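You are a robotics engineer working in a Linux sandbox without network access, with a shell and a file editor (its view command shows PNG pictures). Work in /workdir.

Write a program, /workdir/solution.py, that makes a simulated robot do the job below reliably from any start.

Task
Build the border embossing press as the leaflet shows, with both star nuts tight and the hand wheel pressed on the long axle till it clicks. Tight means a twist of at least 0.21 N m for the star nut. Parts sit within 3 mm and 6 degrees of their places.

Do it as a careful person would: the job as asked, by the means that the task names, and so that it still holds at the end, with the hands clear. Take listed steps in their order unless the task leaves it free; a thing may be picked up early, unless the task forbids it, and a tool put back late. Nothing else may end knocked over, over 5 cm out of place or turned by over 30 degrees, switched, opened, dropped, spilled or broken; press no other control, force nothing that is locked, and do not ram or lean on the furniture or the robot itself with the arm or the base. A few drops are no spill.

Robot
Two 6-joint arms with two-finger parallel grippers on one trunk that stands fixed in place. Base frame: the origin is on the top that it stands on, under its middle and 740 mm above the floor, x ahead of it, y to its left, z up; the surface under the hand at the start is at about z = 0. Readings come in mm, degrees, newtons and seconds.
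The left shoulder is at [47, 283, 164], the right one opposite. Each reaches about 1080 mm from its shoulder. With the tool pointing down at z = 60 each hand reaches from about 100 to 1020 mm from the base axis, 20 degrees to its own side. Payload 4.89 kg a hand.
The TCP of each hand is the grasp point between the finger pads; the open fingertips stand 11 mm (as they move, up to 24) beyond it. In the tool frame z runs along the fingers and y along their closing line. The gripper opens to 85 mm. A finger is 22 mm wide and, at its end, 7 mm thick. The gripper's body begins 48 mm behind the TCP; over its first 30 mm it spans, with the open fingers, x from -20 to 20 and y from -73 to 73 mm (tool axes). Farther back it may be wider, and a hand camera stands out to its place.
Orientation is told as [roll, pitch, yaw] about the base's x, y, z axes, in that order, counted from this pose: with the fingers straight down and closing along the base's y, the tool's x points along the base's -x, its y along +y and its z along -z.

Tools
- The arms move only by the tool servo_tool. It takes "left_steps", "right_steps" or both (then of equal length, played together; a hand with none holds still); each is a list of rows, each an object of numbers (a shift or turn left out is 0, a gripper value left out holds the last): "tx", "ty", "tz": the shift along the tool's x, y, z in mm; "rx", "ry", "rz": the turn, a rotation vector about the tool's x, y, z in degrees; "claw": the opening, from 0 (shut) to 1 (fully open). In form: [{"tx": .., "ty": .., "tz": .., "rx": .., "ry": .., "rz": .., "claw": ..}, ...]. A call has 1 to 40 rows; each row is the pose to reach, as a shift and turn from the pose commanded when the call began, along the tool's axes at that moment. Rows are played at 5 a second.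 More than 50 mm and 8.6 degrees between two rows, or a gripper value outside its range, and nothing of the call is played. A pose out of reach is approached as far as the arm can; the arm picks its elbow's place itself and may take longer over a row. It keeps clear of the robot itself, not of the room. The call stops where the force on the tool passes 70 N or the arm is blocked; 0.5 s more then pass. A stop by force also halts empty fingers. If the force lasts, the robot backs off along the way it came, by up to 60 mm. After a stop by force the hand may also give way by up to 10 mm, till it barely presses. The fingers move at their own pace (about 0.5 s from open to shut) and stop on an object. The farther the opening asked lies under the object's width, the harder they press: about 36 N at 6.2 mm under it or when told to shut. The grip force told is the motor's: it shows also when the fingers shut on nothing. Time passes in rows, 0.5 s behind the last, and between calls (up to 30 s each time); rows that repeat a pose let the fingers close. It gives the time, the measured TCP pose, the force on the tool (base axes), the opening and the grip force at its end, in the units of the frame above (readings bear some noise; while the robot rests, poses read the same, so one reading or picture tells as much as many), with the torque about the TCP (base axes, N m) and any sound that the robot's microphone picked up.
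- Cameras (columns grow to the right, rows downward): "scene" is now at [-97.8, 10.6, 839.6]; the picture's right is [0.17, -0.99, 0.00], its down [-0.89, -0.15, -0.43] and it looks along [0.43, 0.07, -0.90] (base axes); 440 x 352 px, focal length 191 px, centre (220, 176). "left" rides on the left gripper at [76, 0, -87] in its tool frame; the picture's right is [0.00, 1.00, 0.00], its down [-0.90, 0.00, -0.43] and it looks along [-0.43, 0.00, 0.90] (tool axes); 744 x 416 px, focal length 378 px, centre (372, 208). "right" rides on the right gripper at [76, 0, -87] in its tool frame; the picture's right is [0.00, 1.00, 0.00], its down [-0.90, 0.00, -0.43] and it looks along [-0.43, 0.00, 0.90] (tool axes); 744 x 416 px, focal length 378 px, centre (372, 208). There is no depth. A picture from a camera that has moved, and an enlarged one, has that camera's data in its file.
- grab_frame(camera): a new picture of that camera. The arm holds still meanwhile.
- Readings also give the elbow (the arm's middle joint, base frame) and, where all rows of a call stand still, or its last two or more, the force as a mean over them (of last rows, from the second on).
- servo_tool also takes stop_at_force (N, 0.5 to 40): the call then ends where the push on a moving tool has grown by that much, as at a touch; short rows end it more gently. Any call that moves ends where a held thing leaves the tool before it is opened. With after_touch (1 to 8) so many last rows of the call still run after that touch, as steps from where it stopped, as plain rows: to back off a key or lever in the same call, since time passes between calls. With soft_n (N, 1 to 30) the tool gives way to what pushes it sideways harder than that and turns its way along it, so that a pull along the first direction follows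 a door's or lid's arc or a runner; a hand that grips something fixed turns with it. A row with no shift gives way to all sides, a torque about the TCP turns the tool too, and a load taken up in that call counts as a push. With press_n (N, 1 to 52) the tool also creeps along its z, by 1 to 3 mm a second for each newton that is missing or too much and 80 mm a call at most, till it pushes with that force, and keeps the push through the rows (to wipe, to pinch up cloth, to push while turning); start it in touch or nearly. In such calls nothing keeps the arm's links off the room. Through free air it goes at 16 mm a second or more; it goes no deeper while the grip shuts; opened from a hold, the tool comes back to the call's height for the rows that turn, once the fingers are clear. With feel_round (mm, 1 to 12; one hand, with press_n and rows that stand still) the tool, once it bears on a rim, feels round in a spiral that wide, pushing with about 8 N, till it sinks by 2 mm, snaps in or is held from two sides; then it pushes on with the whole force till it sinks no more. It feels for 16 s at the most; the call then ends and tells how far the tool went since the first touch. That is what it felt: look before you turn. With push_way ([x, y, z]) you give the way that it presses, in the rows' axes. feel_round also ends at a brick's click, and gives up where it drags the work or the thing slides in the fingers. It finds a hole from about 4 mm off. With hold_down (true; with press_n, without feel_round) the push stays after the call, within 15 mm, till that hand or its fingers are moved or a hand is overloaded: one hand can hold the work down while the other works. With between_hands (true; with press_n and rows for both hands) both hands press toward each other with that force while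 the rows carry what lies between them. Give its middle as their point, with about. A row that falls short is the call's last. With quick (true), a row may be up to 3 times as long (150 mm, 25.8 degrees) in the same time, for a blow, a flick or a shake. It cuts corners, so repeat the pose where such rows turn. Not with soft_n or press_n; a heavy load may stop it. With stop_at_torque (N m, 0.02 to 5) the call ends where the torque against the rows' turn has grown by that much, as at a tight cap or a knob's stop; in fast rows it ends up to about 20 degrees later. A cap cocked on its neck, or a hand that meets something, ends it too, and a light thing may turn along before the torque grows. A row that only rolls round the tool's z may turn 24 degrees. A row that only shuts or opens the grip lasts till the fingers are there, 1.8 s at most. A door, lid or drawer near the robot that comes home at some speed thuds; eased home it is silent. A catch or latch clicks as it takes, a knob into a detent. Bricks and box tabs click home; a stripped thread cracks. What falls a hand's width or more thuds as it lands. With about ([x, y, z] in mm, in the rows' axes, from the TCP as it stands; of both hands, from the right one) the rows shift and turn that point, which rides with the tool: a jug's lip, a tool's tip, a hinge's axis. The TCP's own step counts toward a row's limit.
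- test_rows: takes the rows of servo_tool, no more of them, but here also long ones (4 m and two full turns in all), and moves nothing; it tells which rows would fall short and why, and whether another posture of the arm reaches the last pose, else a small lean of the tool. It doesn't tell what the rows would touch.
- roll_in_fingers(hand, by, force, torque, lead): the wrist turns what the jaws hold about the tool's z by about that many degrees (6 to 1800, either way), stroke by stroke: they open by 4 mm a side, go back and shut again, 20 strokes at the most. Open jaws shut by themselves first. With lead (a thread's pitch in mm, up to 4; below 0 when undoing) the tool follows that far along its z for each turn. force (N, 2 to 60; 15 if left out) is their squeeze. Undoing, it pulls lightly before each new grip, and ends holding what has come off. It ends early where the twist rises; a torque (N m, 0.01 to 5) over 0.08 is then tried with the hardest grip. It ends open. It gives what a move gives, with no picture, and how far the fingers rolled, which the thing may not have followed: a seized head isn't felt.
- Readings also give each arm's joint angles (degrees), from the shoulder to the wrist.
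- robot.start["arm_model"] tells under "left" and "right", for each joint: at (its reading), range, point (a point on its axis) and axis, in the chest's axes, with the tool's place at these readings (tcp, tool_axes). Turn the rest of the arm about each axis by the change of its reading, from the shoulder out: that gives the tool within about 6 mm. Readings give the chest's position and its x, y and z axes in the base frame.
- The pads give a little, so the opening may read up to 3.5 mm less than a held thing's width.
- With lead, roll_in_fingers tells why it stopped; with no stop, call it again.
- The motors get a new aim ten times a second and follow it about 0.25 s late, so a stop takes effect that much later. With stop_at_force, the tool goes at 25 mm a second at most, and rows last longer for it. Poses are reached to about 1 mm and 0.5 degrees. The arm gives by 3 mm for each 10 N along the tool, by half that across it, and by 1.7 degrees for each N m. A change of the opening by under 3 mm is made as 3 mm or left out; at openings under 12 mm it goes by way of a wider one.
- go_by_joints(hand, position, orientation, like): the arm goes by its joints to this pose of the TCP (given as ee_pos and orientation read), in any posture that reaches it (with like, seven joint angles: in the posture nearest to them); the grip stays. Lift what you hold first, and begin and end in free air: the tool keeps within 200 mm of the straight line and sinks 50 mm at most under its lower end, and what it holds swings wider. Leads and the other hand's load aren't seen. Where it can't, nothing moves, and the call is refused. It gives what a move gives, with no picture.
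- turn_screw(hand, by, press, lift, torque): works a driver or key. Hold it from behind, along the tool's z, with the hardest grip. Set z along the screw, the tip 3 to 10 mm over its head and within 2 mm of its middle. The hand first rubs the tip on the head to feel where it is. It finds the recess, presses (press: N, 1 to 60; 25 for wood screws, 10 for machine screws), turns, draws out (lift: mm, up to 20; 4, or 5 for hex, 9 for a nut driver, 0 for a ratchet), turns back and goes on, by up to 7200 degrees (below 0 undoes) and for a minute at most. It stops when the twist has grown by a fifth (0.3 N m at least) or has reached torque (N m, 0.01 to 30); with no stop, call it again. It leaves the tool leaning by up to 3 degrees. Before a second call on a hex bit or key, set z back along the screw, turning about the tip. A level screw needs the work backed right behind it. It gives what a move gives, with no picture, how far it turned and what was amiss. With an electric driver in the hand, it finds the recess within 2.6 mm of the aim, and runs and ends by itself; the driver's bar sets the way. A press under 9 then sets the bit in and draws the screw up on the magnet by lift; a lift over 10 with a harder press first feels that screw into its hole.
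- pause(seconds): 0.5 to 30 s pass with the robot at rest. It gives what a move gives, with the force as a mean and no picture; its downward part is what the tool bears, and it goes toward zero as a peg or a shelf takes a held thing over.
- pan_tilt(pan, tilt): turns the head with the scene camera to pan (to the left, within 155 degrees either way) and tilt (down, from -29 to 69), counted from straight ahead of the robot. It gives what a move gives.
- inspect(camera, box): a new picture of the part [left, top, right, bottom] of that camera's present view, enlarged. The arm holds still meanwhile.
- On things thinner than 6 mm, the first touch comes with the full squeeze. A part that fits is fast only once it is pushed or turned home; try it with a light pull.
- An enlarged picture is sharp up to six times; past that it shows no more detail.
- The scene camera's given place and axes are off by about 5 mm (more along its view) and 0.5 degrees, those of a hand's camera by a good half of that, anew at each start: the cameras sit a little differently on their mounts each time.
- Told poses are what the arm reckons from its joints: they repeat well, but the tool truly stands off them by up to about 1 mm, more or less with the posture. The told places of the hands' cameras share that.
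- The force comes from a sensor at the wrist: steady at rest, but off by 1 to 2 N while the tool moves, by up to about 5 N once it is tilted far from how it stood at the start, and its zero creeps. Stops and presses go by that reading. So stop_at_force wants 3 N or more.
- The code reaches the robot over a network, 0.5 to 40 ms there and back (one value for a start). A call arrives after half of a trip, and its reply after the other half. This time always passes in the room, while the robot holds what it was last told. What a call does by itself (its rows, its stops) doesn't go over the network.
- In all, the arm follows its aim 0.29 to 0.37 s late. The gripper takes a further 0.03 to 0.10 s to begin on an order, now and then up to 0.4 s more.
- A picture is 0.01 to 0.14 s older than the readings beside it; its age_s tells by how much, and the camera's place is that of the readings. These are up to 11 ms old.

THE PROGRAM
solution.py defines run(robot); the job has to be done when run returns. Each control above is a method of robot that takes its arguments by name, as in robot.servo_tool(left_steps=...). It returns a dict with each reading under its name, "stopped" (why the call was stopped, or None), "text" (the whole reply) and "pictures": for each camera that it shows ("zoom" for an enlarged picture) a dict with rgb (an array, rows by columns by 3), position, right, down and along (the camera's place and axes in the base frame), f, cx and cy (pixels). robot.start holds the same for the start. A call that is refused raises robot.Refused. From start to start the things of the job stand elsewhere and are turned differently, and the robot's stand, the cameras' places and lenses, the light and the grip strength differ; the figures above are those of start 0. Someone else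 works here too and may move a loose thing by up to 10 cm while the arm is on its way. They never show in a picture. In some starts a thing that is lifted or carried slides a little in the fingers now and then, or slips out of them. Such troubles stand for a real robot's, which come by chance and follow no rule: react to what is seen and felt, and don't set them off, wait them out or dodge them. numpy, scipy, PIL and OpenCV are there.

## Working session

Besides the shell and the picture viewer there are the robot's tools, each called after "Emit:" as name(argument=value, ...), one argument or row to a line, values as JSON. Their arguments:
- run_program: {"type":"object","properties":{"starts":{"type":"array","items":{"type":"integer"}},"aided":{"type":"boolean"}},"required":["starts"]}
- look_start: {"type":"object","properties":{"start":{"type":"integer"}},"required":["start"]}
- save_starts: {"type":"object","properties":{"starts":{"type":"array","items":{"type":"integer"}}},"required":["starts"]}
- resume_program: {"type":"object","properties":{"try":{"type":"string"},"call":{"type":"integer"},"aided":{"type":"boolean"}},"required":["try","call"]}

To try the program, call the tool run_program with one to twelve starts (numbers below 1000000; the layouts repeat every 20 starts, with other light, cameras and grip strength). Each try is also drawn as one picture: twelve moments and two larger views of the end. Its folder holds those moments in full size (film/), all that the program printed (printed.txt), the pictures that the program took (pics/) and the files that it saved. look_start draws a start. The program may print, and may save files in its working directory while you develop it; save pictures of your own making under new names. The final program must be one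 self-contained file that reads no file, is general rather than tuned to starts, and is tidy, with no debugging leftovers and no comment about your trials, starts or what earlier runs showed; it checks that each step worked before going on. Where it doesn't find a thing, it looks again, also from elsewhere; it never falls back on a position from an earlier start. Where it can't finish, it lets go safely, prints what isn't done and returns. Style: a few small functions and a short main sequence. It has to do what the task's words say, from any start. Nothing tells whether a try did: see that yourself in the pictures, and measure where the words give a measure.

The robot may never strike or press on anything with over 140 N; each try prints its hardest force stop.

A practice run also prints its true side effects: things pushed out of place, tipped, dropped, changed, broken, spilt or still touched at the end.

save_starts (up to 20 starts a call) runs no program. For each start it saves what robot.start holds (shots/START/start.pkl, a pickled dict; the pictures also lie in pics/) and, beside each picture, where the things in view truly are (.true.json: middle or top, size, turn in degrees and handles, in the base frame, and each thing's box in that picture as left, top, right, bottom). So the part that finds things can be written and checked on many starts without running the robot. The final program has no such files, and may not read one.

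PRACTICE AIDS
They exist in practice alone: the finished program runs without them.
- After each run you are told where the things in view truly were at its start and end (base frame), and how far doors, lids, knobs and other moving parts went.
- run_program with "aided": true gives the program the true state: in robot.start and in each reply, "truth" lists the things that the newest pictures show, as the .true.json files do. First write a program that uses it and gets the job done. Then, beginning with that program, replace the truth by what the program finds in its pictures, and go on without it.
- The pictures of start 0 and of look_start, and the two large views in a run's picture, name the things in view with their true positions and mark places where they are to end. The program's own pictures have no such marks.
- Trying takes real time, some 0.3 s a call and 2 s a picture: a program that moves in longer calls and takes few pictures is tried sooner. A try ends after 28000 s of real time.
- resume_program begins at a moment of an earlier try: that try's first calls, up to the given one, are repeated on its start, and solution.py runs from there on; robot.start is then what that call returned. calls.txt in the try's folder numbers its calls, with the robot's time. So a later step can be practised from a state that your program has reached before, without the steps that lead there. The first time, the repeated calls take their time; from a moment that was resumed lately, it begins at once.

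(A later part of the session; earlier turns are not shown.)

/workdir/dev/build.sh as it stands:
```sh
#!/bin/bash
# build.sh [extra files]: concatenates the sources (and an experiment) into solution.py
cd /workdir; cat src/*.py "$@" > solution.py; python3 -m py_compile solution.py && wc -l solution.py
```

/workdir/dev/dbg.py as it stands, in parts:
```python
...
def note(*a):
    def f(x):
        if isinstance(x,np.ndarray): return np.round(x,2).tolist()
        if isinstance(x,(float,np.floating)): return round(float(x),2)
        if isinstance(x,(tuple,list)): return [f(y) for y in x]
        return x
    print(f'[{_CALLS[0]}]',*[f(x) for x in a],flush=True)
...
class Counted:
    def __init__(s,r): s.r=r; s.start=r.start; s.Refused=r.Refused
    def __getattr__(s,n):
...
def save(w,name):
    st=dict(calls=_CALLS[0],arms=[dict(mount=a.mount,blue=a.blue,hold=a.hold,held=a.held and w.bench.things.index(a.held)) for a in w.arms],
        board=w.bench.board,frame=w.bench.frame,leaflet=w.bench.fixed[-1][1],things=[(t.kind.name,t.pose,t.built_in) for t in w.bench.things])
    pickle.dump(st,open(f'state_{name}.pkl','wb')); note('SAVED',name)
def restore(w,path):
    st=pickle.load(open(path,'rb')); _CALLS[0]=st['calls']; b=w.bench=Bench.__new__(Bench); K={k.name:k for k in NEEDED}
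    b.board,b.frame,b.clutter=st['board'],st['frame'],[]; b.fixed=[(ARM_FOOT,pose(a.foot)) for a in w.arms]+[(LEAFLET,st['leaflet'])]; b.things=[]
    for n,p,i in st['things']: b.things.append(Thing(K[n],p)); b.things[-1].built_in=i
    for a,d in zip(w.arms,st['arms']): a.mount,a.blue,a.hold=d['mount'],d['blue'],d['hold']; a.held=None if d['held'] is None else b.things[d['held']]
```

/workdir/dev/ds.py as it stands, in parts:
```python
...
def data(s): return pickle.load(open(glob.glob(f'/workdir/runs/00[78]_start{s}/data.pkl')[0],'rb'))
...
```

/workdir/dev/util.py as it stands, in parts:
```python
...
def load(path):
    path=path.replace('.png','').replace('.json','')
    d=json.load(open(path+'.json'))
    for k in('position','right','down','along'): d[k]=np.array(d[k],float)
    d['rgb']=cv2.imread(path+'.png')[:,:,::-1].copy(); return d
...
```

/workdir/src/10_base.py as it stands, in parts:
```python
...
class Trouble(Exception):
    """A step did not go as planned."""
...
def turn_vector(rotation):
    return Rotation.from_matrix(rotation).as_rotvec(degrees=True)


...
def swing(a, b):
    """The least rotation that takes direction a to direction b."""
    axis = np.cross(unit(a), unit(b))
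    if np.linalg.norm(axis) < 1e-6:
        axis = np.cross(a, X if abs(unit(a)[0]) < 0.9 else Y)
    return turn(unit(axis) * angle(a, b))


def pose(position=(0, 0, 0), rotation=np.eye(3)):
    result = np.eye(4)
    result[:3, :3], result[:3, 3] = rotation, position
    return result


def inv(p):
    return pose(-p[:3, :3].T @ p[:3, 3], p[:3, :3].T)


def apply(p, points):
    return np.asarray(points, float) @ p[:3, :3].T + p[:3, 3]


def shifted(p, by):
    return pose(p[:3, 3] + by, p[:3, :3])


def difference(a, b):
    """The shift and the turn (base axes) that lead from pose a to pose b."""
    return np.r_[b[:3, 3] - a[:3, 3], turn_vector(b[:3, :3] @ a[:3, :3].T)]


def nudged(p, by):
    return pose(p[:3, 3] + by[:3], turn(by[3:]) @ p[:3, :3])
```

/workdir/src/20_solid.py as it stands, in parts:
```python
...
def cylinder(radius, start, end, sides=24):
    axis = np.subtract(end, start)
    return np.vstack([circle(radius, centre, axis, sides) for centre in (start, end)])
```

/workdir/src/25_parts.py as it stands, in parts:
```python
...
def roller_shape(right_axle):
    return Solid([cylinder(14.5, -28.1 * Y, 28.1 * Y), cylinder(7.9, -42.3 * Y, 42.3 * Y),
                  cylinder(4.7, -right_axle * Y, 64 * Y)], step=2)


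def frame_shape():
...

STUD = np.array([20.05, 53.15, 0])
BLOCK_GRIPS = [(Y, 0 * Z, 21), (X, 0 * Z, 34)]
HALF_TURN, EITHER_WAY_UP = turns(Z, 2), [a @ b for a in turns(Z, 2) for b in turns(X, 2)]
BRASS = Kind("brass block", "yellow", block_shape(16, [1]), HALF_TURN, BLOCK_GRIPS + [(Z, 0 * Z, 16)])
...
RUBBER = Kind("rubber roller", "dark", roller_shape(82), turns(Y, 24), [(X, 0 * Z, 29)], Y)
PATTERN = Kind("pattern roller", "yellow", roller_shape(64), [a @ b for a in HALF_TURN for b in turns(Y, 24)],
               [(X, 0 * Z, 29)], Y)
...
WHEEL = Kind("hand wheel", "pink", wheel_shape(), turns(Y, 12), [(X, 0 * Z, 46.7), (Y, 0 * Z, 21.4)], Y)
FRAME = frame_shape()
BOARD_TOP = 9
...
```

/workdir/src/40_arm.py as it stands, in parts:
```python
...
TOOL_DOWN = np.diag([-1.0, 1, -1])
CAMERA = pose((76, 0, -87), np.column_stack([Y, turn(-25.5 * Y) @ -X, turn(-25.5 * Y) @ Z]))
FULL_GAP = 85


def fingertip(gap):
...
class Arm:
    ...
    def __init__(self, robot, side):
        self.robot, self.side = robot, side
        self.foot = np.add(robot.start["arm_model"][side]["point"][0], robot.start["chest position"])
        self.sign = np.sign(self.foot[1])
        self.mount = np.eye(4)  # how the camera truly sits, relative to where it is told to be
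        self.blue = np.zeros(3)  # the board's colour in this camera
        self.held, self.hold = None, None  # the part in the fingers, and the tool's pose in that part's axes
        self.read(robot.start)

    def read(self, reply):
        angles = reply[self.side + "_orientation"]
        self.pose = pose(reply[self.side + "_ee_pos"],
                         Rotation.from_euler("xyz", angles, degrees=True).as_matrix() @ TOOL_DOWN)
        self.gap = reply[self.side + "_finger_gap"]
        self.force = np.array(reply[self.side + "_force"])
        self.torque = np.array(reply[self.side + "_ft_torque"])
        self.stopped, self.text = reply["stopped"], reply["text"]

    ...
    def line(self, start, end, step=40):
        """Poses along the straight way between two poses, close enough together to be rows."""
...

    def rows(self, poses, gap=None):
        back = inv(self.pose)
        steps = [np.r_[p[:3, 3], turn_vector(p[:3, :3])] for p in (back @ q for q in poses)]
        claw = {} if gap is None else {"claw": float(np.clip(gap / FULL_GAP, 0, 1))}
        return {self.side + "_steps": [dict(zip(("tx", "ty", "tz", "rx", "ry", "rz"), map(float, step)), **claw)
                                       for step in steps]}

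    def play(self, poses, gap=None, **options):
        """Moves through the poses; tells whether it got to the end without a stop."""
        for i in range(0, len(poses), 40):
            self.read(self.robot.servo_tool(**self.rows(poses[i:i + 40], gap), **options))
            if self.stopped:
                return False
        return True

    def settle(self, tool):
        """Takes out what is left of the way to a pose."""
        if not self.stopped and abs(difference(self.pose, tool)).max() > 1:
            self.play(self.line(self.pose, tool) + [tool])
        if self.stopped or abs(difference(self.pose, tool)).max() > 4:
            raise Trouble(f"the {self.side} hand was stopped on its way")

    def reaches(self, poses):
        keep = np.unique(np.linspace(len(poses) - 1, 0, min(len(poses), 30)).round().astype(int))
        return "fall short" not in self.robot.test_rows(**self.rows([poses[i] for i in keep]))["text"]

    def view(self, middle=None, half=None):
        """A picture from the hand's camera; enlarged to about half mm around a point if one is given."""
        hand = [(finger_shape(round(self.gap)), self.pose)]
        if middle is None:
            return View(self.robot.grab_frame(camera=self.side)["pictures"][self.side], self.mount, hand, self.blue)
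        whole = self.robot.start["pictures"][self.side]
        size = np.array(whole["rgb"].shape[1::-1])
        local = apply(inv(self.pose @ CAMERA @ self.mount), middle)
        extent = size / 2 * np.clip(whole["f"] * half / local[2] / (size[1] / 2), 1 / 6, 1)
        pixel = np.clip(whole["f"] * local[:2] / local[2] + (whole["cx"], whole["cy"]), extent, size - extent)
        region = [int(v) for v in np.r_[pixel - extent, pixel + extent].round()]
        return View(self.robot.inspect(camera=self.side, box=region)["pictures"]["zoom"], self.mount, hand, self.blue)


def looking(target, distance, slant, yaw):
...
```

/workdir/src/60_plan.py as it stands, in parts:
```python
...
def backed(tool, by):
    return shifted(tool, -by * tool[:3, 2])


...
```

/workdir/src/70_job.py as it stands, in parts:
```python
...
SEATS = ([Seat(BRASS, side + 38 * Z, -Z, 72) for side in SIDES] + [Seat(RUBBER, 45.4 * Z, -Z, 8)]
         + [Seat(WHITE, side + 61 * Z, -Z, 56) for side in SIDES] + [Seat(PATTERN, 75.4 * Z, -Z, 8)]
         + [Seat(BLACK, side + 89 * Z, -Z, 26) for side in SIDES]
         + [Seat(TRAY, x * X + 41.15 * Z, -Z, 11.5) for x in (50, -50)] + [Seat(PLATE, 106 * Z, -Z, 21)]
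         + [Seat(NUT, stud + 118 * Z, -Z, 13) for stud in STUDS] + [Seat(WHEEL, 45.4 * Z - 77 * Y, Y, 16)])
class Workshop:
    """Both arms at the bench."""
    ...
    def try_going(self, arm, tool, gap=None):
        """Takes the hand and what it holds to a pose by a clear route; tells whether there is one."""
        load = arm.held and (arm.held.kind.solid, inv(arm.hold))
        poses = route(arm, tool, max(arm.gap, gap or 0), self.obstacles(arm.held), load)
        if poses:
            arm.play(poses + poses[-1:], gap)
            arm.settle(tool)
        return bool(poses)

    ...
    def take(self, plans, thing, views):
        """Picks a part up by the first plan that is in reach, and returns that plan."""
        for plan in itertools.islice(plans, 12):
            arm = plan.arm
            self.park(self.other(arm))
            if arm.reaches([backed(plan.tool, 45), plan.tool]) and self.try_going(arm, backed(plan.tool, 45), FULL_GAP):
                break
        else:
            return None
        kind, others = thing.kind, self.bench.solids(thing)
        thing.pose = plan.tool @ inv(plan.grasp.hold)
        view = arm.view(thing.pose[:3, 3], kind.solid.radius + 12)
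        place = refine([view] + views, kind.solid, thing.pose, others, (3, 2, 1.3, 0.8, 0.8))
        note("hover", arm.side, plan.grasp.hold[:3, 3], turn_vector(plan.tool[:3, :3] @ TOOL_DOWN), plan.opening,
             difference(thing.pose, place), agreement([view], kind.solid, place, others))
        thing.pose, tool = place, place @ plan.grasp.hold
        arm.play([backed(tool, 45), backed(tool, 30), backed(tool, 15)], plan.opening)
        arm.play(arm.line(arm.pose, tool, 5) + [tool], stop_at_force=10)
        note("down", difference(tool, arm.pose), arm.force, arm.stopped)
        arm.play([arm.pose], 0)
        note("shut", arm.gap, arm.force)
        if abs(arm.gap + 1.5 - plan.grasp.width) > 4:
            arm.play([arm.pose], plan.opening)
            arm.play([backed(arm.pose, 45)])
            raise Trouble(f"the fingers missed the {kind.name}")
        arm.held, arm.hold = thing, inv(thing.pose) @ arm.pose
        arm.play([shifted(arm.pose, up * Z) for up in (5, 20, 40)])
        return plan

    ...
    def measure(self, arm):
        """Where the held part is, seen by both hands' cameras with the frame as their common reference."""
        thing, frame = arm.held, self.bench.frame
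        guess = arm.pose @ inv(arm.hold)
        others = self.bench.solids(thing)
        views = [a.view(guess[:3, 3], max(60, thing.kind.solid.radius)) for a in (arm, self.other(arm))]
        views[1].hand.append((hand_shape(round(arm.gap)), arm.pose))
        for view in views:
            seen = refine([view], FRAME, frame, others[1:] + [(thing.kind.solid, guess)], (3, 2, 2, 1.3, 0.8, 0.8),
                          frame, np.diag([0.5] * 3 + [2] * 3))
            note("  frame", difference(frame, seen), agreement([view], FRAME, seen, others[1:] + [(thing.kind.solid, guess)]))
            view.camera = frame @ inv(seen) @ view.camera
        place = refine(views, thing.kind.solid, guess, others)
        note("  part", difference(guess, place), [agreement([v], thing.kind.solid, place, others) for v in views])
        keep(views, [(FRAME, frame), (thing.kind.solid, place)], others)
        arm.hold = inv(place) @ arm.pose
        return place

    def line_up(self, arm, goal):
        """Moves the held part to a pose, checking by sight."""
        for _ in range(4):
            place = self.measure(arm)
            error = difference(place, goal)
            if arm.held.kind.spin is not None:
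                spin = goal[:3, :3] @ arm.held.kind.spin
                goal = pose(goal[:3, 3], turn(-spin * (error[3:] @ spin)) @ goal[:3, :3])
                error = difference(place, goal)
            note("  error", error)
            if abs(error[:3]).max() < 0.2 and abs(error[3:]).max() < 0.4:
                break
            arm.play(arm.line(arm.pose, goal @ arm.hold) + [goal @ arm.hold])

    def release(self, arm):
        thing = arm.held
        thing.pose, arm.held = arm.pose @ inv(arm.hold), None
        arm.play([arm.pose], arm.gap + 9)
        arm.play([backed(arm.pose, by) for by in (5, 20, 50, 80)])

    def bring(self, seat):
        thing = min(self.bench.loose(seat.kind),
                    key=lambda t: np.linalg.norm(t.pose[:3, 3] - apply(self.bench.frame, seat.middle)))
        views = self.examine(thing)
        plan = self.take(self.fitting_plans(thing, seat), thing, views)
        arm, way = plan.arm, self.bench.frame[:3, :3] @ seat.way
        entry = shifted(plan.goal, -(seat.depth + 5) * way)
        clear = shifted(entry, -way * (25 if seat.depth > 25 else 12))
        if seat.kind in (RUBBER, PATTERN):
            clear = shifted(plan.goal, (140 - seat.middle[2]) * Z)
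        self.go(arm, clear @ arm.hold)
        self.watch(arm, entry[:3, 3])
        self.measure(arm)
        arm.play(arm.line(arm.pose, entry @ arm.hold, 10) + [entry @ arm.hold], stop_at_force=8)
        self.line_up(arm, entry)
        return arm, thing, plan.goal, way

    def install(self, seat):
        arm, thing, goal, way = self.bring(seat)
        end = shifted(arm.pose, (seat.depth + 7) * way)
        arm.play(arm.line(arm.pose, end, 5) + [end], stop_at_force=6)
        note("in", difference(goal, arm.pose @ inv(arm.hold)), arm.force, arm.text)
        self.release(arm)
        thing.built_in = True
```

```bash
cd /workdir && grep '^\[' runs/008_start0/printed.txt | cut -c1-260 | head -64; ls runs/008_start0
```

```text
[33] mount left [-0.57, 0.07, 3.76, 0.12, 0.09, 0.27] frame [354.79, 50.52, 9.37, -0.02, 0.03, -0.05]
[48] mount right [-0.62, -0.2, 0.52, 0.07, 0.12, 0.07] frame [355.52, 50.51, 9.09, 0.11, -0.04, -0.02]
[48] things [['feed tray', [299.0, 384.0, 35.0]], ['feed tray', [330.0, -286.0, 34.0]], ['hand wheel', [251.0, -295.0, 32.0]], ['star nut', [417.0, -289.0, 17.0]], ['top plate', [440.0, -175.0, 21.0]], ['star nut', [470.0, -44.0, 16.0]], ['white block', [283.0
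[48] SAVED s
[54] examined brass block 0.93 [0.71, 0.68, -0.99]
[58] hover left [-4.0, 0.0, 19.3] [0.05, 0.07, -3.05] 37 [0.04, 0.03, 0.27, -0.22, -0.09, -0.03] [0.87, 217.55]
[60] down [-0.18, -0.02, 0.4, 0.18, 0.22, 0.08] [-0.6, 0.0, 0.1] None
[61] shut 20.9 [-0.5, 0.6, 0.5]
[69]   frame [-0.34, 0.19, 0.55, -0.06, 0.12, 0.08] [0.78, 1137.67]
[69]   frame [0.51, -0.21, 0.25, 0.02, 0.01, -0.03] [0.89, 222.48]
[69]   part [0.07, 0.52, 0.36, 0.25, 0.33, -0.17] [[0.83, 161.11], [0.82, 104.52]]
[72]   frame [-0.3, 0.11, 0.54, -0.07, 0.01, 0.14] [0.81, 1102.77]
[72]   frame [0.58, -0.41, 0.36, 0.05, 0.0, -0.02] [0.9, 276.01]
[72]   part [-0.01, -0.09, -0.31, 0.31, 0.68, 0.35] [[0.85, 162.32], [0.9, 89.5]]
[72]   error [0.25, 0.33, -0.09, -0.15, -0.79, -0.33]
[75]   frame [-0.18, -0.01, 0.69, -0.05, 0.0, 0.12] [0.8, 1100.13]
[75]   frame [0.58, -0.39, 0.36, 0.05, 0.0, -0.04] [0.9, 276.02]
[75]   part [0.01, -0.01, 0.03, -0.45, 0.02, -0.23] [[0.86, 162.33], [0.88, 79.61]]
[75]   error [0.09, 0.18, -0.0, 0.1, 0.19, -0.1]
[76] in [0.2, 0.06, 0.1, -0.1, -0.19, 0.1] [-0.4, 0.2, 1.0] clock: 115.0
[78] SAVED 0
[86] examined brass block 0.91 [0.31, 0.85, 0.1]
[90] hover right [4.0, 0.0, 19.3] [0.14, -0.05, -10.61] 37 [0.04, -0.03, 0.17, -0.06, 0.02, 0.01] [0.88, 218.51]
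[92] down [0.57, -0.25, 0.16, 0.08, -0.2, -0.29] [-0.1, 0.3, 0.1] None
[93] shut 21.3 [-0.3, -0.2, 0.5]
[102]   frame [0.58, 0.05, 0.32, -0.07, -0.07, -0.07] [0.77, 1032.07]
[102]   frame [-0.13, 0.07, 0.19, 0.01, 0.13, -0.09] [0.78, 222.5]
[102]   part [0.1, 0.04, -0.82, 0.04, 0.11, 0.52] [[0.9, 168.86], [0.87, 104.51]]
[105]   frame [0.57, 0.09, 0.41, -0.04, -0.07, -0.07] [0.81, 962.99]
[105]   frame [-0.29, 0.17, 0.17, 0.01, 0.28, -0.07] [0.78, 276.05]
[105]   part [-0.12, 0.31, -0.12, 0.54, -0.23, 0.37] [[0.89, 159.76], [0.79, 104.63]]
[105]   error [-0.89, 0.1, 0.11, -0.7, 0.44, -0.71]
[108]   frame [0.25, 0.0, 0.28, -0.07, -0.08, -0.09] [0.81, 963.03]
[108]   frame [-0.23, 0.24, 0.19, -0.0, 0.25, -0.09] [0.79, 276.02]
[108]   part [0.01, -0.19, 0.07, -0.02, 0.11, 0.1] [[0.89, 159.8], [0.78, 100.13]]
[108]   error [0.23, 0.33, 0.31, -0.08, -0.07, 0.19]
[111]   frame [0.38, 0.13, 0.51, -0.09, -0.07, -0.06] [0.8, 960.48]
[111]   frame [-0.27, 0.02, 0.07, 0.01, 0.24, -0.05] [0.79, 276.07]
[111]   part [-0.04, -0.06, -0.16, -0.42, -0.06, -0.01] [[0.88, 159.78], [0.75, 100.93]]
[111]   error [0.24, -0.57, -0.32, 0.74, 0.08, 0.2]
[114]   frame [0.45, 0.01, 0.26, -0.05, -0.09, -0.11] [0.81, 975.18]
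[114]   frame [-0.18, 0.11, 0.18, 0.0, 0.21, -0.06] [0.79, 276.06]
[114]   part [0.13, 0.06, -0.02, 0.02, -0.23, -0.08] [[0.89, 159.68], [0.79, 100.81]]
[114]   error [0.27, 0.38, 0.39, -0.18, 0.13, -0.12]
[116] in [0.56, -0.04, -0.49, 0.18, -0.23, 0.12] [-0.9, -0.5, 3.6] clock: 160.4
[118] SAVED 1
[127] examined rubber roller 0.71 [0.38, 0.39, -1.66]
[131] hover left [0.0, 0.0, 16.56] [-1.66, 2.44, -89.82] 45 [0.03, 0.03, -0.21, -0.6, 5.15, -0.16] [0.75, 351.43]
[133] down [0.87, -0.22, -0.93, -0.01, 0.24, 0.13] [-0.2, 0.0, -0.1] None
[134] shut 28.9 [-2.0, -2.7, 5.9]
[143]   frame [-0.11, 0.65, 0.73, 0.16, 0.05, 0.02] [0.85, 1093.26]
[143]   frame [0.34, 0.74, -0.07, 0.13, -0.04, 0.03] [0.78, 720.79]
[143]   part [0.82, 0.51, 1.8, -0.01, -5.01, -0.01] [[0.65, 243.85], [0.74, 194.49]]
[146]   frame [0.13, 0.17, 0.7, 0.06, 0.08, 0.01] [0.87, 860.8]
[146]   frame [0.58, 0.16, 0.13, 0.11, -0.07, 0.01] [0.75, 1126.6]
[146]   part [-0.38, -0.0, -0.18, -0.48, 2.03, -0.11] [[0.68, 245.72], [0.67, 148.91]]
[146]   error [-0.24, -0.16, 0.2, 0.52, -0.0, 0.2]
[149]   frame [-0.1, 0.18, 0.7, 0.06, 0.08, 0.01] [0.87, 832.66]
[149]   frame [0.6, 0.03, 0.21, 0.11, -0.07, 0.05] [0.77, 1134.15]
[149]   part [0.04, -0.2, -0.12, -0.03, -0.08, 0.02] [[0.65, 245.74], [0.68, 152.59]]
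[149]   error [0.66, 0.88, 0.31, -0.04, 0.0, -0.32]
[152]   frame [0.07, 0.25, 0.53, 0.05, 0.06, 0.02] [0.86, 850.25]
[152]   frame [0.58, 0.17, 0.13, 0.11, -0.07, 0.01] [0.76, 1117.61]
[152]   part [0.14, 0.18, 0.1, 0.11, 0.11, -0.04] [[0.68, 247.2], [0.67, 150.75]]
calls.txt
film
film.png
k069.jpg
k072.jpg
k075.jpg
k102.jpg
k105.jpg
k108.jpg
k111.jpg
k114.jpg
k143.jpg
k146.jpg
k149.jpg
k152.jpg
k155.jpg
pics
printed.txt
solution.py
state_0.pkl
state_1.pkl
state_2.pkl
state_s.pkl
```

```bash
cd /workdir/runs/008_start0 && python3 -c "
import cv2,numpy as np
cv2.imwrite('/workdir/view/a.png',np.vstack([cv2.imread(f) for f in ('k072.jpg','k111.jpg','k152.jpg')]))"
```

```text
(no output)
```

View /workdir/view/a.png

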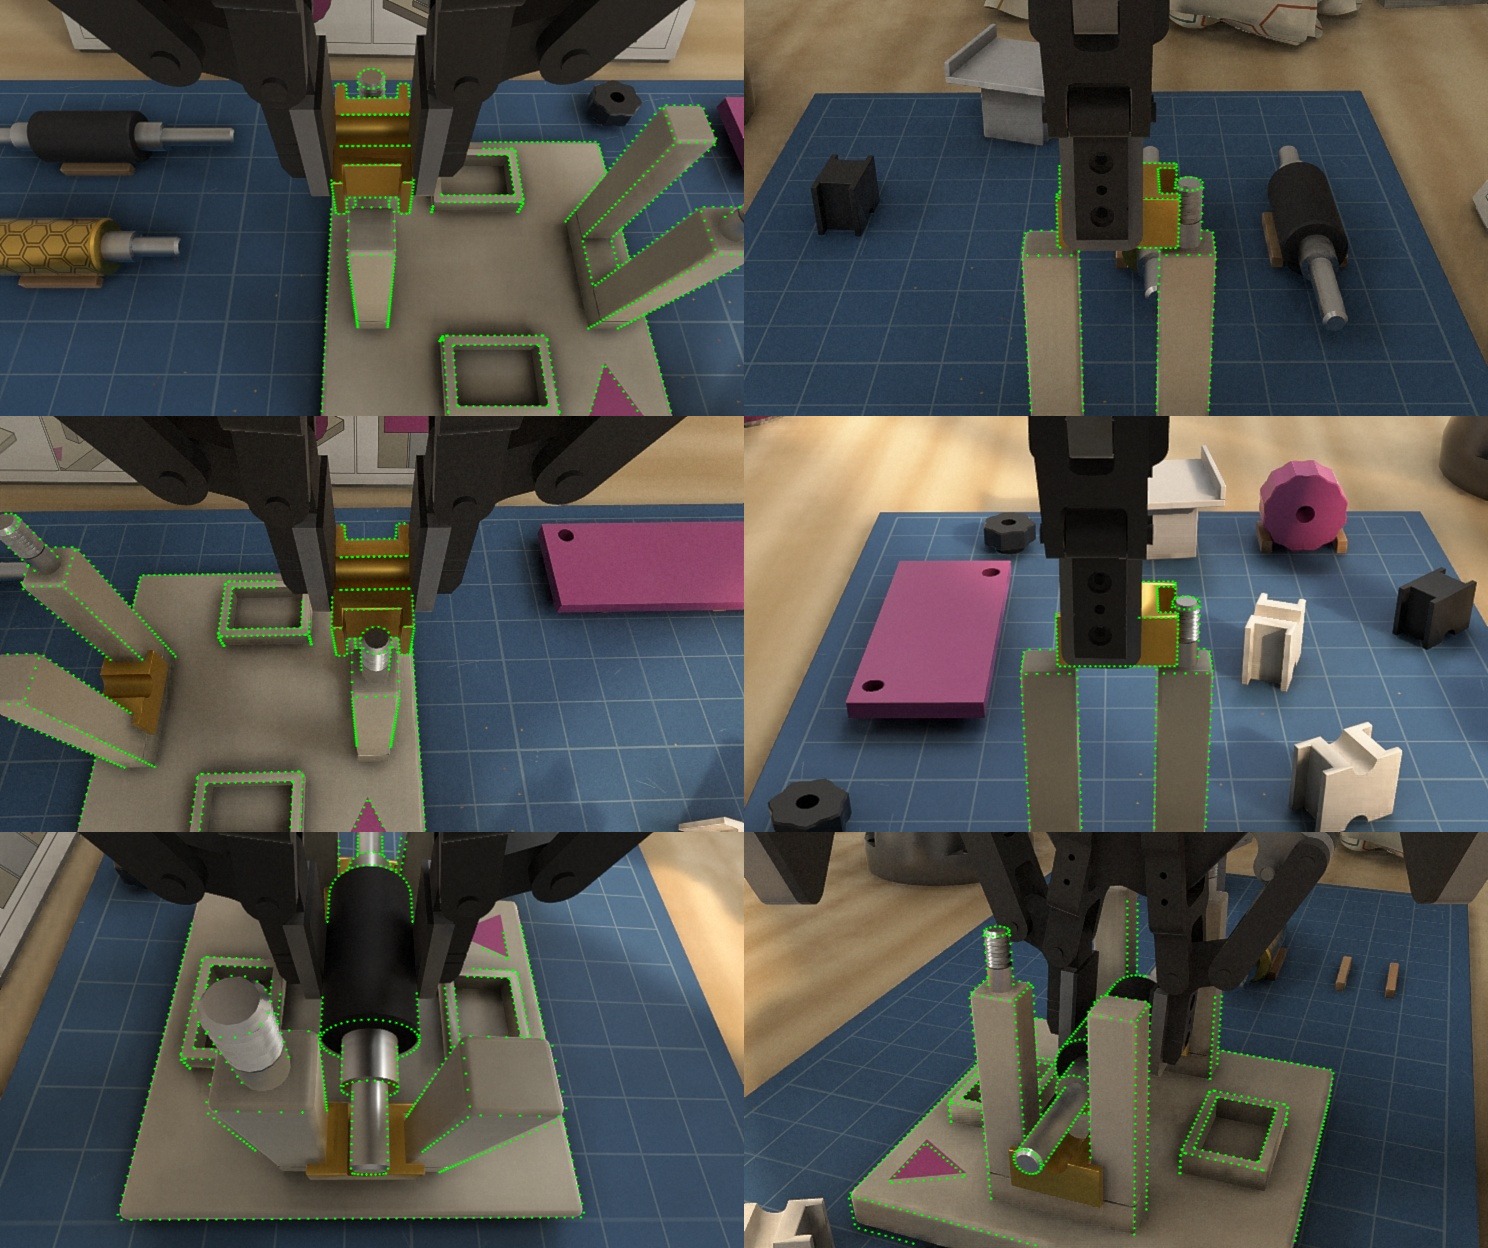

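```bash
cd /workdir && cat > dev/x2.py <<'E'
def run(robot):
    w=Workshop(Counted(robot)); restore(w,'/workdir/runs/008_start0/state_2.pkl')
    a=w.arms[0]; base=shifted(a.pose,60*Z); a.play(a.line(a.pose,base)+[base]); rng=np.random.default_rng(0)
    for k in range(3):
        t=nudged(base,rng.normal(size=6)*[2,2,2,.5,.5,.5])
        for i in range(5):
            a.play([t]*(2 if k<2 else 5)); note('move',k,i,difference(t,a.pose))
    p=a.pose
    for i in range(3): a.play([a.pose]*2); note('still',difference(p,a.pose))
    for i in range(8):
        p=a.pose; a.play([shifted(p,.2*X)]*2); note('x.2',difference(p,a.pose))
    for i in range(4):
        p=a.pose; a.play([shifted(p,-5*Z)]*2); note('z-5',difference(p,a.pose))
    for i in range(3):
        p=a.pose; a.play([shifted(p,-5*Z)]*2,stop_at_force=5); note('z-5g',difference(p,a.pose))
E
dev/build.sh dev/dbg.py dev/x2.py
```

```text
1215 solution.py
```

Emit:
resume_program(
  try="008_start0",
  call=159,
)

```text
start 0: the program ran to its end; ended at 248 s after 34 calls; force stops 0; side effects: none; picture: runs/009_start0/film.png
truly, at the start (base frame, mm): brass block middle [290.0, 185.0, 17.0], turned -93.0 degrees; brass block middle [310.0, -106.0, 17.0], turned 79.0 degrees; white block middle [269.0, -58.0, 24.0], turned -64.0 degrees; white block middle [283.0, -160.0, 24.0], turned 161.0 degrees; black block middle [223.0, 291.0, 22.0], turned 176.0 degrees; black block middle [200.0, -195.0, 22.0], turned 129.0 degrees; rubber roller middle [440.0, 256.0, 24.0], turned 180.0 degrees; pattern roller middle [370.0, 265.0, 24.0], turned -180.0 degrees; top plate middle [440.0, -175.0, 21.0], turned -90.0 degrees; feed tray middle [330.0, -286.0, 34.0], turned 6.0 degrees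; feed tray middle [300.0, 384.0, 34.0], turned -19.0 degrees; hand wheel middle [251.0, -294.0, 32.0], turned -141.0 degrees; star nut middle [469.0, -44.0, 17.0], turned -40.0 degrees; star nut middle [416.0, -289.0, 17.0], turned 39.0 degrees; press leaflet middle [624.0, 102.0, 133.0], turned -91.0 degrees; teal ribbon reel middle [670.0, -450.0, 10.0], turned 90.0 degrees
truly, at the end (base frame, mm): brass block middle [355.0, 103.0, 47.0], turned -90.0 degrees; brass block middle [355.0, -3.0, 47.0], turned 90.0 degrees; white block middle [269.0, -58.0, 24.0], turned -64.0 degrees; white block middle [283.0, -160.0, 24.0], turned 161.0 degrees; black block middle [223.0, 291.0, 22.0], turned 176.0 degrees; black block middle [200.0, -195.0, 22.0], turned 129.0 degrees; rubber roller middle [356.0, 41.0, 55.0], turned -180.0 degrees; pattern roller middle [370.0, 265.0, 24.0], turned -180.0 degrees; top plate middle [440.0, -175.0, 21.0], turned -90.0 degrees; feed tray middle [330.0, -286.0, 34.0], turned 6.0 degrees; feed tray middle [300.0, 384.0, 34.0], turned -19.0 degrees; hand wheel middle [251.0, -294.0, 32.0], turned -141.0 degrees; star nut middle [469.0, -44.0, 17.0], turned -40.0 degrees; star nut middle [416.0, -289.0, 17.0], turned 39.0 degrees; press frame middle [355.0, 50.0, 70.0], turned -90.0 degrees; blue project board middle [335.0, 50.0, 9.0], turned -90.0 degrees
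[161] move 0 0 [0.45, 0.16, -0.48, 0.05, 0.37, -0.18]
[162] move 0 1 [0.35, 0.16, -0.48, 0.15, -0.13, -0.18]
[163] move 0 2 [-0.95, -0.34, 0.52, 0.15, -0.13, 0.32]
[164] move 0 3 [0.15, 0.06, 0.52, -0.35, -0.13, -0.18]
[165] move 0 4 [0.35, -0.04, -0.78, 0.15, -0.13, 0.32]
[166] move 1 0 [0.29, -0.19, 0.51, -0.17, 0.31, -0.02]
[167] move 1 1 [0.09, -0.19, 0.51, -0.06, -0.19, -0.01]
[168] move 1 2 [0.09, -0.29, -0.59, -0.06, -0.19, -0.01]
[169] move 1 3 [0.09, 0.51, 0.41, 0.33, 0.41, -0.02]
[170] move 1 4 [-0.81, -0.49, -0.59, -0.06, -0.19, -0.01]
[171] move 2 0 [1.05, 0.74, 0.19, 0.07, 0.37, 0.16]
[172] move 2 1 [-0.15, -0.36, -0.01, 0.07, -0.13, -0.34]
[173] move 2 2 [-0.25, -0.26, -0.01, -0.33, -0.23, 0.16]
[174] move 2 3 [-0.55, 0.54, 0.19, 0.17, -0.13, 0.16]
[175] move 2 4 [0.85, -0.26, -0.01, 0.07, 0.37, -0.34]
[176] still [0.0, 0.0, 0.0, 0.0, 0.0, 0.0]
[177] still [0.0, 0.0, 0.0, 0.0, 0.0, 0.0]
[178] still [0.0, 0.0, 0.0, 0.0, 0.0, 0.0]
[179] x.2 [0.0, 0.0, 0.0, 0.0, 0.0, 0.0]
[180] x.2 [0.0, 0.0, 0.0, 0.0, 0.0, 0.0]
[181] x.2 [0.0, 0.0, 0.0, 0.0, 0.0, 0.0]
[182] x.2 [0.0, 0.0, 0.0, 0.0, 0.0, 0.0]
[183] x.2 [0.0, 0.0, 0.0, 0.0, 0.0, 0.0]
[184] x.2 [0.9, 0.2, -0.1, 0.0, 0.0, 0.0]
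[185] x.2 [0.0, 0.0, 0.0, 0.0, 0.0, 0.0]
[186] x.2 [0.0, 0.0, 0.0, 0.0, 0.0, 0.0]
[187] z-5 [0.1, -0.1, -5.7, 0.0, 0.0, 0.0]
[188] z-5 [0.1, -0.1, -4.7, 0.0, 0.0, 0.0]
[189] z-5 [-0.2, 0.0, -5.1, 0.0, 0.0, 0.0]
[190] z-5 [0.0, 0.0, -4.6, 0.0, 0.0, 0.0]
[191] z-5g [0.1, 0.0, -5.3, 0.0, 0.0, 0.0]
[192] z-5g [0.0, 0.0, -5.2, 0.0, 0.0, 0.0]
[193] z-5g [0.0, 0.2, -4.7, 0.0, 0.0, 0.0]
```

```bash
cd /workdir && cat > /tmp/t.py <<'E'
exec(open('/workdir/dev/ds.py').read())
for s in (1,5,9,14):
    d=data(s); vs=d['survey']+d['frame']+[v for t,vv in d['close'] for v in vv]
    for side in ('left','right'):
        P=np.array([v['tool'][:3,3] for v in vs if v['side']==side]); E=np.array([Rotation.from_matrix(v['tool'][:3,:3]@TOOL_DOWN).as_euler('xyz',degrees=True) for v in vs if v['side']==side])
        f=(P+.5)%1-.5; g=(E+.25)%.5-.25
        print(s,side,len(P),f.mean(0).round(2),f.std(0).round(2),g.mean(0).round(2),g.std(0).round(2))
E
OMP_NUM_THREADS=1 python3 /tmp/t.py; python3 - <<'E'
import pickle
for s in (0,5,9):
    d=pickle.load(open(f'/workdir/shots/{s}/start.pkl','rb')); print(d['left_ee_pos'],d['right_ee_pos'],d['left_orientation'],d['chest position'])
E
```

```text
1 left 8 [-0.11 -0.29 -0.03] [0.3  0.15 0.19] [ 0.09 -0.04  0.02] [0.08 0.12 0.13]
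1 right 7 [-0.04 -0.04  0.07] [0.14 0.28 0.17] [-0.1  -0.01  0.  ] [0.08 0.12 0.16]
5 left 8 [-0.02 -0.11 -0.19] [0.29 0.24 0.16] [ 0.04 -0.14  0.09] [0.13 0.1  0.12]
5 right 7 [ 0.06 -0.06 -0.1 ] [0.21 0.29 0.26] [-0.01  0.01 -0.11] [0.11 0.14 0.11]
9 left 8 [-0.19 -0.16  0.09] [0.23 0.25 0.23] [-0.1  -0.04 -0.06] [0.09 0.09 0.13]
9 right 9 [-0.04  0.1   0.  ] [0.25 0.28 0.25] [0.01 0.09 0.07] [0.1  0.1  0.09]
14 left 10 [-0.13 -0.05  0.01] [0.22 0.27 0.29] [-0.04  0.03 -0.  ] [0.12 0.12 0.17]
14 right 9 [ 0.1   0.01 -0.13] [0.22 0.3  0.27] [ 0.03 -0.02  0.02] [0.17 0.11 0.11]
[506.2, 241.8, 357.1] [586.8, -220.1, 306.8] [0.0, 0.0, 0.0] [-0.0, 0.1, 164.0]
[570.0, 230.3, 282.1] [568.0, -248.6, 348.7] [0.0, 0.0, 0.0] [0.0, -0.1, 164.2]
[571.3, 305.8, 338.7] [565.4, -234.2, 346.7] [0.0, 0.0, 0.0] [0.2, 0.1, 163.8]
```

```bash
cd /workdir && python3 - <<'E'
p='/workdir/src/40_arm.py'; s=open(p).read()
a=s.index("    def rows(self, poses"); b=s.index("    def reaches(self, poses")
s=s[:a]+'''    def rows(self, poses, gap=None):
        back = inv(self.aim)
        steps = [np.r_[p[:3, 3], turn_vector(p[:3, :3])] for p in (back @ q for q in poses)]
        claw = {} if gap is None else {"claw": float(np.clip(gap / FULL_GAP, 0, 1))}
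        return {self.side + "_steps": [dict(zip(("tx", "ty", "tz", "rx", "ry", "rz"), map(float, step)), **claw)
                                       for step in steps]}

    def play(self, poses, gap=None, **options):
        """Moves through the poses; tells whether it got to the end without a stop."""
        for i in range(0, len(poses), 40):
            reply = self.robot.servo_tool(**self.rows(poses[i:i + 40], gap), **options)
            self.aim = poses[i:i + 40][-1]
            self.read(reply)
            if self.stopped:
                return False
        return True

    def move(self, tool, gap=None, step=40, **options):
        return self.play(self.line(self.aim, tool, step) + [tool], gap, **options)

    def shift(self, by, step=40, **options):
        return self.move(shifted(self.aim, by), step=step, **options)

    def grip(self, gap):
        self.play([self.aim], gap)

    def settle(self, tool, point=0 * Z, slack=0.55):
        """Takes out what is left of the way to a pose, at a point given in the tool's axes.

        The arm moves in steps of a millimetre, so the corrections are whole millimetres too.
        """
        for _ in range(3):
            error = np.r_[apply(tool, point) - apply(self.pose, point), difference(self.pose, tool)[3:]]
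            if self.stopped or np.all(abs(error) < slack * np.repeat((1, 0.6), 3)):
                break
            twist = error[3:] * (abs(error[3:]) > 0.6 * slack)
            shift = error[:3] - np.cross(np.radians(twist), self.pose[:3, :3] @ point)
            self.move(nudged(self.aim, np.r_[shift.round(), twist]))
        if self.stopped or abs(difference(self.pose, tool)).max() > 4:
            raise Trouble(f"the {self.side} hand was stopped on its way")

'''+s[b:]
s=s.replace('''        self.gap = reply[self.side + "_finger_gap"]''','''        lag = np.zeros(6) if self.aim is None else difference(self.pose, self.aim)
        self.aim = nudged(self.pose, lag.clip(-LAG, LAG) * (abs(lag) < 3 * LAG))
        self.gap = reply[self.side + "_finger_gap"]''')
s=s.replace('''        self.read(robot.start)
''','''        self.aim = None  # the pose last commanded, which rows count from
        self.read(robot.start)
''')
s=s.replace("FULL_GAP = 85\n","FULL_GAP = 85\nLAG = np.repeat((0.9, 0.45), 3)  # how far the tool may rest from its commanded pose\n")
open(p,'w').write(s)

p='/workdir/src/25_parts.py'; s=open(p).read()
s=s.replace('''

STUD = np.array''','''
    def spun_like(self, place, like):
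        """The pose, with its free turn taken from another one."""
        if self.spin is None:
            return place
        return pose(place[:3, 3], swing(like[:3, :3] @ self.spin, place[:3, :3] @ self.spin) @ like[:3, :3])


STUD = np.array''')
s=s.replace("cylinder(4.7, -right_axle * Y, 64 * Y)], step=2)","cylinder(4.7, -right_axle * Y, 64 * Y)], step=3)")
open(p,'w').write(s)

p='/workdir/src/70_job.py'; s=open(p).read()
s=s.replace("arm.settle(tool)","arm.settle(tool, slack=2)")
s=s.replace('''        note("hover"''','''        place = kind.spun_like(place, thing.pose) if kind in ROLLERS else place
        note("hover"''')
s=s.replace('''        arm.play([backed(tool, 45), backed(tool, 30), backed(tool, 15)], plan.opening)
        arm.play(arm.line(arm.pose, tool, 5) + [tool], stop_at_force=10)
''','''        arm.play([backed(tool, 45), backed(tool, 30), backed(tool, 18)], plan.opening)
        arm.move(tool, step=5, stop_at_force=10)
''')
s=s.replace("arm.play([arm.pose], 0)","arm.grip(0)").replace("arm.play([arm.pose], plan.opening)","arm.grip(plan.opening)").replace("arm.play([arm.pose], arm.gap + 9)","arm.grip(arm.gap + 9)")
s=s.replace("shifted(arm.pose, up * Z)","shifted(arm.aim, up * Z)").replace("backed(arm.pose, by)","backed(arm.aim, by)")
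s=s.replace('''        note("  part"''','''        place = thing.kind.spun_like(place, guess) if thing.kind in ROLLERS else place
        note("  part"''')
a=s.index("    def line_up("); b=s.index("    def release(")
s=s[:a]+'''    def line_up(self, arm, goal, way):
        """Moves the held part to a pose, checking by sight."""
        kind = arm.held.kind
        for _ in range(3):
            place = self.measure(arm)
            goal = kind.spun_like(goal, place)
            error = difference(place, goal)
            nose = (kind.solid.corners @ goal[:3, :3].T @ way).max() * (way @ goal[:3, :3])
            arm.settle(goal @ arm.hold, apply(inv(arm.hold), nose))
            note("  error", error, difference(arm.pose @ inv(arm.hold), goal))
            if abs(error).max() < 1.5:
                break

'''+s[b:]
s=s.replace('''        arm.play(arm.line(arm.pose, entry @ arm.hold, 10) + [entry @ arm.hold], stop_at_force=8)
        self.line_up(arm, entry)''','''        arm.move(seat.kind.spun_like(entry, arm.pose @ inv(arm.hold)) @ arm.hold, step=10, stop_at_force=8)
        self.line_up(arm, entry, way)''')
s=s.replace('''        end = shifted(arm.pose, (seat.depth + 7) * way)
        arm.play(arm.line(arm.pose, end, 5) + [end], stop_at_force=6)
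        note("in", difference(goal, arm.pose @ inv(arm.hold)), arm.force, arm.text)''','''        arm.shift((seat.depth + 8) * way.round(), 5, stop_at_force=6)
        note("in", difference(goal, arm.pose @ inv(arm.hold)), arm.force, arm.stopped)''')
s=s.replace("if seat.kind in (RUBBER, PATTERN):","if seat.kind in ROLLERS:")
open(p,'w').write(s)
p='/workdir/src/25_parts.py'; s=open(p).read()
s=s.replace("FRAME = frame_shape()","ROLLERS = RUBBER, PATTERN\nFRAME = frame_shape()")
open(p,'w').write(s)
E
cat > dev/x1.py <<'E'
def run(robot):
    w=Workshop(Counted(robot)); restore(w,'/workdir/runs/008_start0/state_2.pkl')
    for i in range(3,11):
        w.install(SEATS[i]); save(w,i)
E
dev/build.sh dev/dbg.py dev/x1.py
```

```text
1234 solution.py
```

Emit:
resume_program(
  try="008_start0",
  call=159,
)

```text
start 0: the program crashed; ended at 220 s after 4 calls; force stops 0; side effects: none; picture: runs/010_start0/film.png
truly, at the start (base frame, mm): brass block middle [290.0, 185.0, 17.0], turned -93.0 degrees; brass block middle [310.0, -106.0, 17.0], turned 79.0 degrees; white block middle [269.0, -58.0, 24.0], turned -64.0 degrees; white block middle [283.0, -160.0, 24.0], turned 161.0 degrees; black block middle [223.0, 291.0, 22.0], turned 176.0 degrees; black block middle [200.0, -195.0, 22.0], turned 129.0 degrees; rubber roller middle [440.0, 256.0, 24.0], turned 180.0 degrees; pattern roller middle [370.0, 265.0, 24.0], turned -180.0 degrees; top plate middle [440.0, -175.0, 21.0], turned -90.0 degrees; feed tray middle [330.0, -286.0, 34.0], turned 6.0 degrees; feed tray middle [300.0, 384.0, 34.0], turned -19.0 degrees; hand wheel middle [251.0, -294.0, 32.0], turned -141.0 degrees; star nut middle [469.0, -44.0, 17.0], turned -40.0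 degrees; star nut middle [416.0, -289.0, 17.0], turned 39.0 degrees; press leaflet middle [624.0, 102.0, 133.0], turned -91.0 degrees; teal ribbon reel middle [670.0, -450.0, 10.0], turned 90.0 degrees
truly, at the end (base frame, mm): brass block middle [355.0, 103.0, 47.0], turned -90.0 degrees; brass block middle [355.0, -3.0, 47.0], turned 90.0 degrees; white block middle [269.0, -58.0, 24.0], turned -64.0 degrees; white block middle [283.0, -160.0, 24.0], turned 161.0 degrees; black block middle [200.0, -195.0, 22.0], turned 129.0 degrees; rubber roller middle [356.0, 41.0, 55.0], turned -180.0 degrees; pattern roller middle [370.0, 265.0, 24.0], turned -180.0 degrees; top plate middle [440.0, -175.0, 21.0], turned -90.0 degrees; feed tray middle [330.0, -286.0, 34.0], turned 6.0 degrees; feed tray middle [300.0, 384.0, 34.0], turned -19.0 degrees; hand wheel middle [251.0, -294.0, 32.0], turned -141.0 degrees; star nut middle [469.0, -44.0, 17.0], turned -40.0 degrees; press frame middle [355.0, 50.0, 70.0], turned -90.0 degrees; blue project board middle [335.0, 50.0, 9.0], turned -90.0 degrees; napkin middle [381.0, 611.0, 27.0], its own corners [[279.0, 717.0, 45.0], [317.0, 580.0, 0.0], [472.0, 515.0, 8.0], [531.0, 596.0, 15.0]], 23% lying open; press leaflet middle [624.0, 102.0, 133.0], turned -91.0 degrees
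Traceback (most recent call last):
  File "solution.py", line 1234, in run
    w.install(SEATS[i]); save(w,i)
    ~~~~~~~~~^^^^^^^^^^
  File "solution.py", line 1194, in install
    arm, thing, goal, way = self.bring(seat)
                            ~~~~~~~~~~^^^^^^
  File "solution.py", line 1179, in bring
    views = self.examine(thing)
  File "solution.py", line 1064, in examine
    views = [self.look(arm, middle, thing.kind.solid.radius + 25, [(290, 25, side * yaw) for yaw in (60, 90, 30)])
             ~~~~~~~~~^^^^^^^^^^^^^^^^^^^^^^^^^^^^^^^^^^^^^^^^^^^^^^^^^^^^^^^^^^^^^^^^^^^^^^^^^^^^^^^^^^^^^^^^^^^^
  File "solution.py", line 1030, in look
    return arm.view(target, half) if half else arm.view()
           ~~~~~~~~^^^^^^^^^^^^^^
  File "solution.py", line 653, in view
    whole = self.robot.start["pictures"][self.side]
            ~~~~~~~~~~~~~~~~~~~~~~~~~~~~^^^^^^^^^^^
KeyError: 'right'
```

```bash
cd /workdir && python3 - <<'E'
p='dev/dbg.py'; s=open(p).read()
s=s.replace("s.r=r; s.start=r.start; s.Refused=r.Refused","""
        s.r=r; s.start=dict(r.start); s.Refused=r.Refused
        if len(s.start.get('pictures',{}))<3: s.start['pictures']=pickle.load(open('/workdir/shots/0/start.pkl','rb'))['pictures']""")
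open(p,'w').write(s)
E
python3 - <<'E'
import pickle
for s in range(20):
    d=pickle.load(open(f'/workdir/shots/{s}/start.pkl','rb')); print([(round(d['pictures'][c]['f'],1),d['pictures'][c]['rgb'].shape[1],d['pictures'][c]['cx']) for c in ('left','right')],end=' ')
E
dev/build.sh dev/dbg.py dev/x1.py
```

```text
[(377.6, 744, 372.0), (377.6, 744, 372.0)] [(377.6, 744, 372.0), (377.6, 744, 372.0)] [(377.6, 744, 372.0), (377.6, 744, 372.0)] [(377.6, 744, 372.0), (377.6, 744, 372.0)] [(377.6, 744, 372.0), (377.6, 744, 372.0)] [(377.6, 744, 372.0), (377.6, 744, 372.0)] [(377.6, 744, 372.0), (377.6, 744, 372.0)] [(377.6, 744, 372.0), (377.6, 744, 372.0)] [(377.6, 744, 372.0), (377.6, 744, 372.0)] [(377.6, 744, 372.0), (377.6, 744, 372.0)] [(377.6, 744, 372.0), (377.6, 744, 372.0)] [(377.6, 744, 372.0), (377.6, 744, 372.0)] [(377.6, 744, 372.0), (377.6, 744, 372.0)] [(377.6, 744, 372.0), (377.6, 744, 372.0)] [(377.6, 744, 372.0), (377.6, 744, 372.0)] [(377.6, 744, 372.0), (377.6, 744, 372.0)] [(377.6, 744, 372.0), (377.6, 744, 372.0)] [(377.6, 744, 372.0), (377.6, 744, 372.0)] [(377.6, 744, 372.0), (377.6, 744, 372.0)] [(377.6, 744, 372.0), (377.6, 744, 372.0)] 1236 solution.py
```

Emit:
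resume_program(
  try="008_start0",
  call=159,
)

```text
start 0: the program crashed; ended at 332 s after 104 calls; force stops 0; side effects: none; picture: runs/011_start0/film.png
truly, at the start (base frame, mm): brass block middle [290.0, 185.0, 17.0], turned -93.0 degrees; brass block middle [310.0, -106.0, 17.0], turned 79.0 degrees; white block middle [269.0, -58.0, 24.0], turned -64.0 degrees; white block middle [283.0, -160.0, 24.0], turned 161.0 degrees; black block middle [223.0, 291.0, 22.0], turned 176.0 degrees; black block middle [200.0, -195.0, 22.0], turned 129.0 degrees; rubber roller middle [440.0, 256.0, 24.0], turned 180.0 degrees; pattern roller middle [370.0, 265.0, 24.0], turned -180.0 degrees; top plate middle [440.0, -175.0, 21.0], turned -90.0 degrees; feed tray middle [330.0, -286.0, 34.0], turned 6.0 degrees; feed tray middle [300.0, 384.0, 34.0], turned -19.0 degrees; hand wheel middle [251.0, -294.0, 32.0], turned -141.0 degrees; star nut middle [469.0, -44.0, 17.0], turned -40.0 degrees; star nut middle [416.0, -289.0, 17.0], turned 39.0 degrees; press leaflet middle [624.0, 102.0, 133.0], turned -91.0 degrees; teal ribbon reel middle [670.0, -450.0, 10.0], turned 90.0 degrees
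truly, at the end (base frame, mm): brass block middle [355.0, 103.0, 47.0], turned -90.0 degrees; brass block middle [355.0, -3.0, 47.0], turned 90.0 degrees; white block middle [355.0, 103.0, 70.0], turned -90.0 degrees; white block middle [355.0, -3.0, 70.0], turned 90.0 degrees; black block middle [223.0, 291.0, 22.0], turned 176.0 degrees; black block middle [200.0, -195.0, 22.0], turned 130.0 degrees; rubber roller middle [356.0, 41.0, 55.0], turned -180.0 degrees; pattern roller middle [355.0, 51.0, 85.0], turned -180.0 degrees; top plate middle [440.0, -175.0, 21.0], turned -90.0 degrees; feed tray middle [330.0, -286.0, 34.0], turned 6.0 degrees; hand wheel middle [251.0, -294.0, 32.0], turned -142.0 degrees; star nut middle [469.0, -44.0, 17.0], turned -40.0 degrees; star nut middle [416.0, -289.0, 17.0], turned 39.0 degrees; press frame middle [355.0, 50.0, 70.0], turned -90.0 degrees; blue project board middle [335.0, 50.0, 9.0], turned -90.0 degrees; napkin middle [381.0, 611.0, 27.0], its own corners [[279.0, 717.0, 45.0], [317.0, 580.0, 0.0], [472.0, 515.0, 8.0], [531.0, 596.0, 15.0]], 23% lying open
uch as was asked; the commanded pose now lies on the row's line, as far along as the tool got
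[215] SAVED 4
[223] examined pattern roller 0.67 [0.56, 0.32, -1.02]
[227] hover left [0.0, 0.0, 16.56] [3.97, -3.66, -89.92] 45 [0.06, -0.01, -0.06, -0.14, 0.0, -0.06] [0.73, 330.41]
[229] down [-0.86, 0.64, -0.49, 0.45, 0.26, 0.03] [-0.5, 0.0, -0.8] None
[230] shut 28.9 [1.5, 0.1, 1.9]
[237]   frame [-0.02, 0.51, 0.57, 0.17, 0.07, -0.0] [0.85, 1086.28]
[237]   frame [1.11, 0.62, -0.31, 0.13, -0.05, 0.02] [0.73, 552.57]
[237]   part [-0.19, -0.13, 0.39, 0.01, 0.0, -0.03] [[0.65, 251.03], [0.74, 283.66]]
[240]   frame [-0.13, 0.4, 0.63, 0.12, 0.11, 0.06] [0.86, 1055.38]
[240]   frame [1.54, 0.82, -0.49, 0.16, -0.08, 0.13] [0.75, 623.3]
[240]   part [-0.13, 0.26, 0.03, 0.11, 0.0, -0.1] [[0.66, 243.93], [0.65, 208.78]]
[243]   error [0.82, -0.42, 1.32, -0.33, 0.0, -0.01] [-0.01, -0.47, 0.51, 0.17, 0.1, -0.01]
[244] in [0.0, 0.79, 0.08, -0.07, 0.25, 0.01] [-0.4, 0.2, -3.2] stopped in row 5 (left hand): the force on the tool changed by as much as was asked; the commanded pose now lies on the row's line, as far along as the tool got
[246] SAVED 5
Traceback (most recent call last):
  File "solution.py", line 1236, in run
    w.install(SEATS[i]); save(w,i)
    ~~~~~~~~~^^^^^^^^^^
  File "solution.py", line 1194, in install
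    arm, thing, goal, way = self.bring(seat)
                            ~~~~~~~~~~^^^^^^
  File "solution.py", line 1179, in bring
    views = self.examine(thing)
  File "solution.py", line 1064, in examine
    views = [self.look(arm, middle, thing.kind.solid.radius + 25, [(290, 25, side * yaw) for yaw in (60, 90, 30)])
             ~~~~~~~~~^^^^^^^^^^^^^^^^^^^^^^^^^^^^^^^^^^^^^^^^^^^^^^^^^^^^^^^^^^^^^^^^^^^^^^^^^^^^^^^^^^^^^^^^^^^^
  File "solution.py", line 1029, in look
    if room(arm, tool, FULL_GAP, self.obstacles(), 25) >= 25 and self.try_going(arm, tool, FULL_GAP):
                                                                 ~~~~~~~~~~~~~~^^^^^^^^^^^^^^^^^^^^^
  File "solution.py", line 1013, in try_going
    arm.settle(tool, slack=2)
    ~~~~~~~~~~^^^^^^^^^^^^^^^
  File "solution.py", line 642, in settle
    raise Trouble(f"the {self.side} hand was stopped on its way")
<run_path>.Trouble: the left hand was stopped on its way
```

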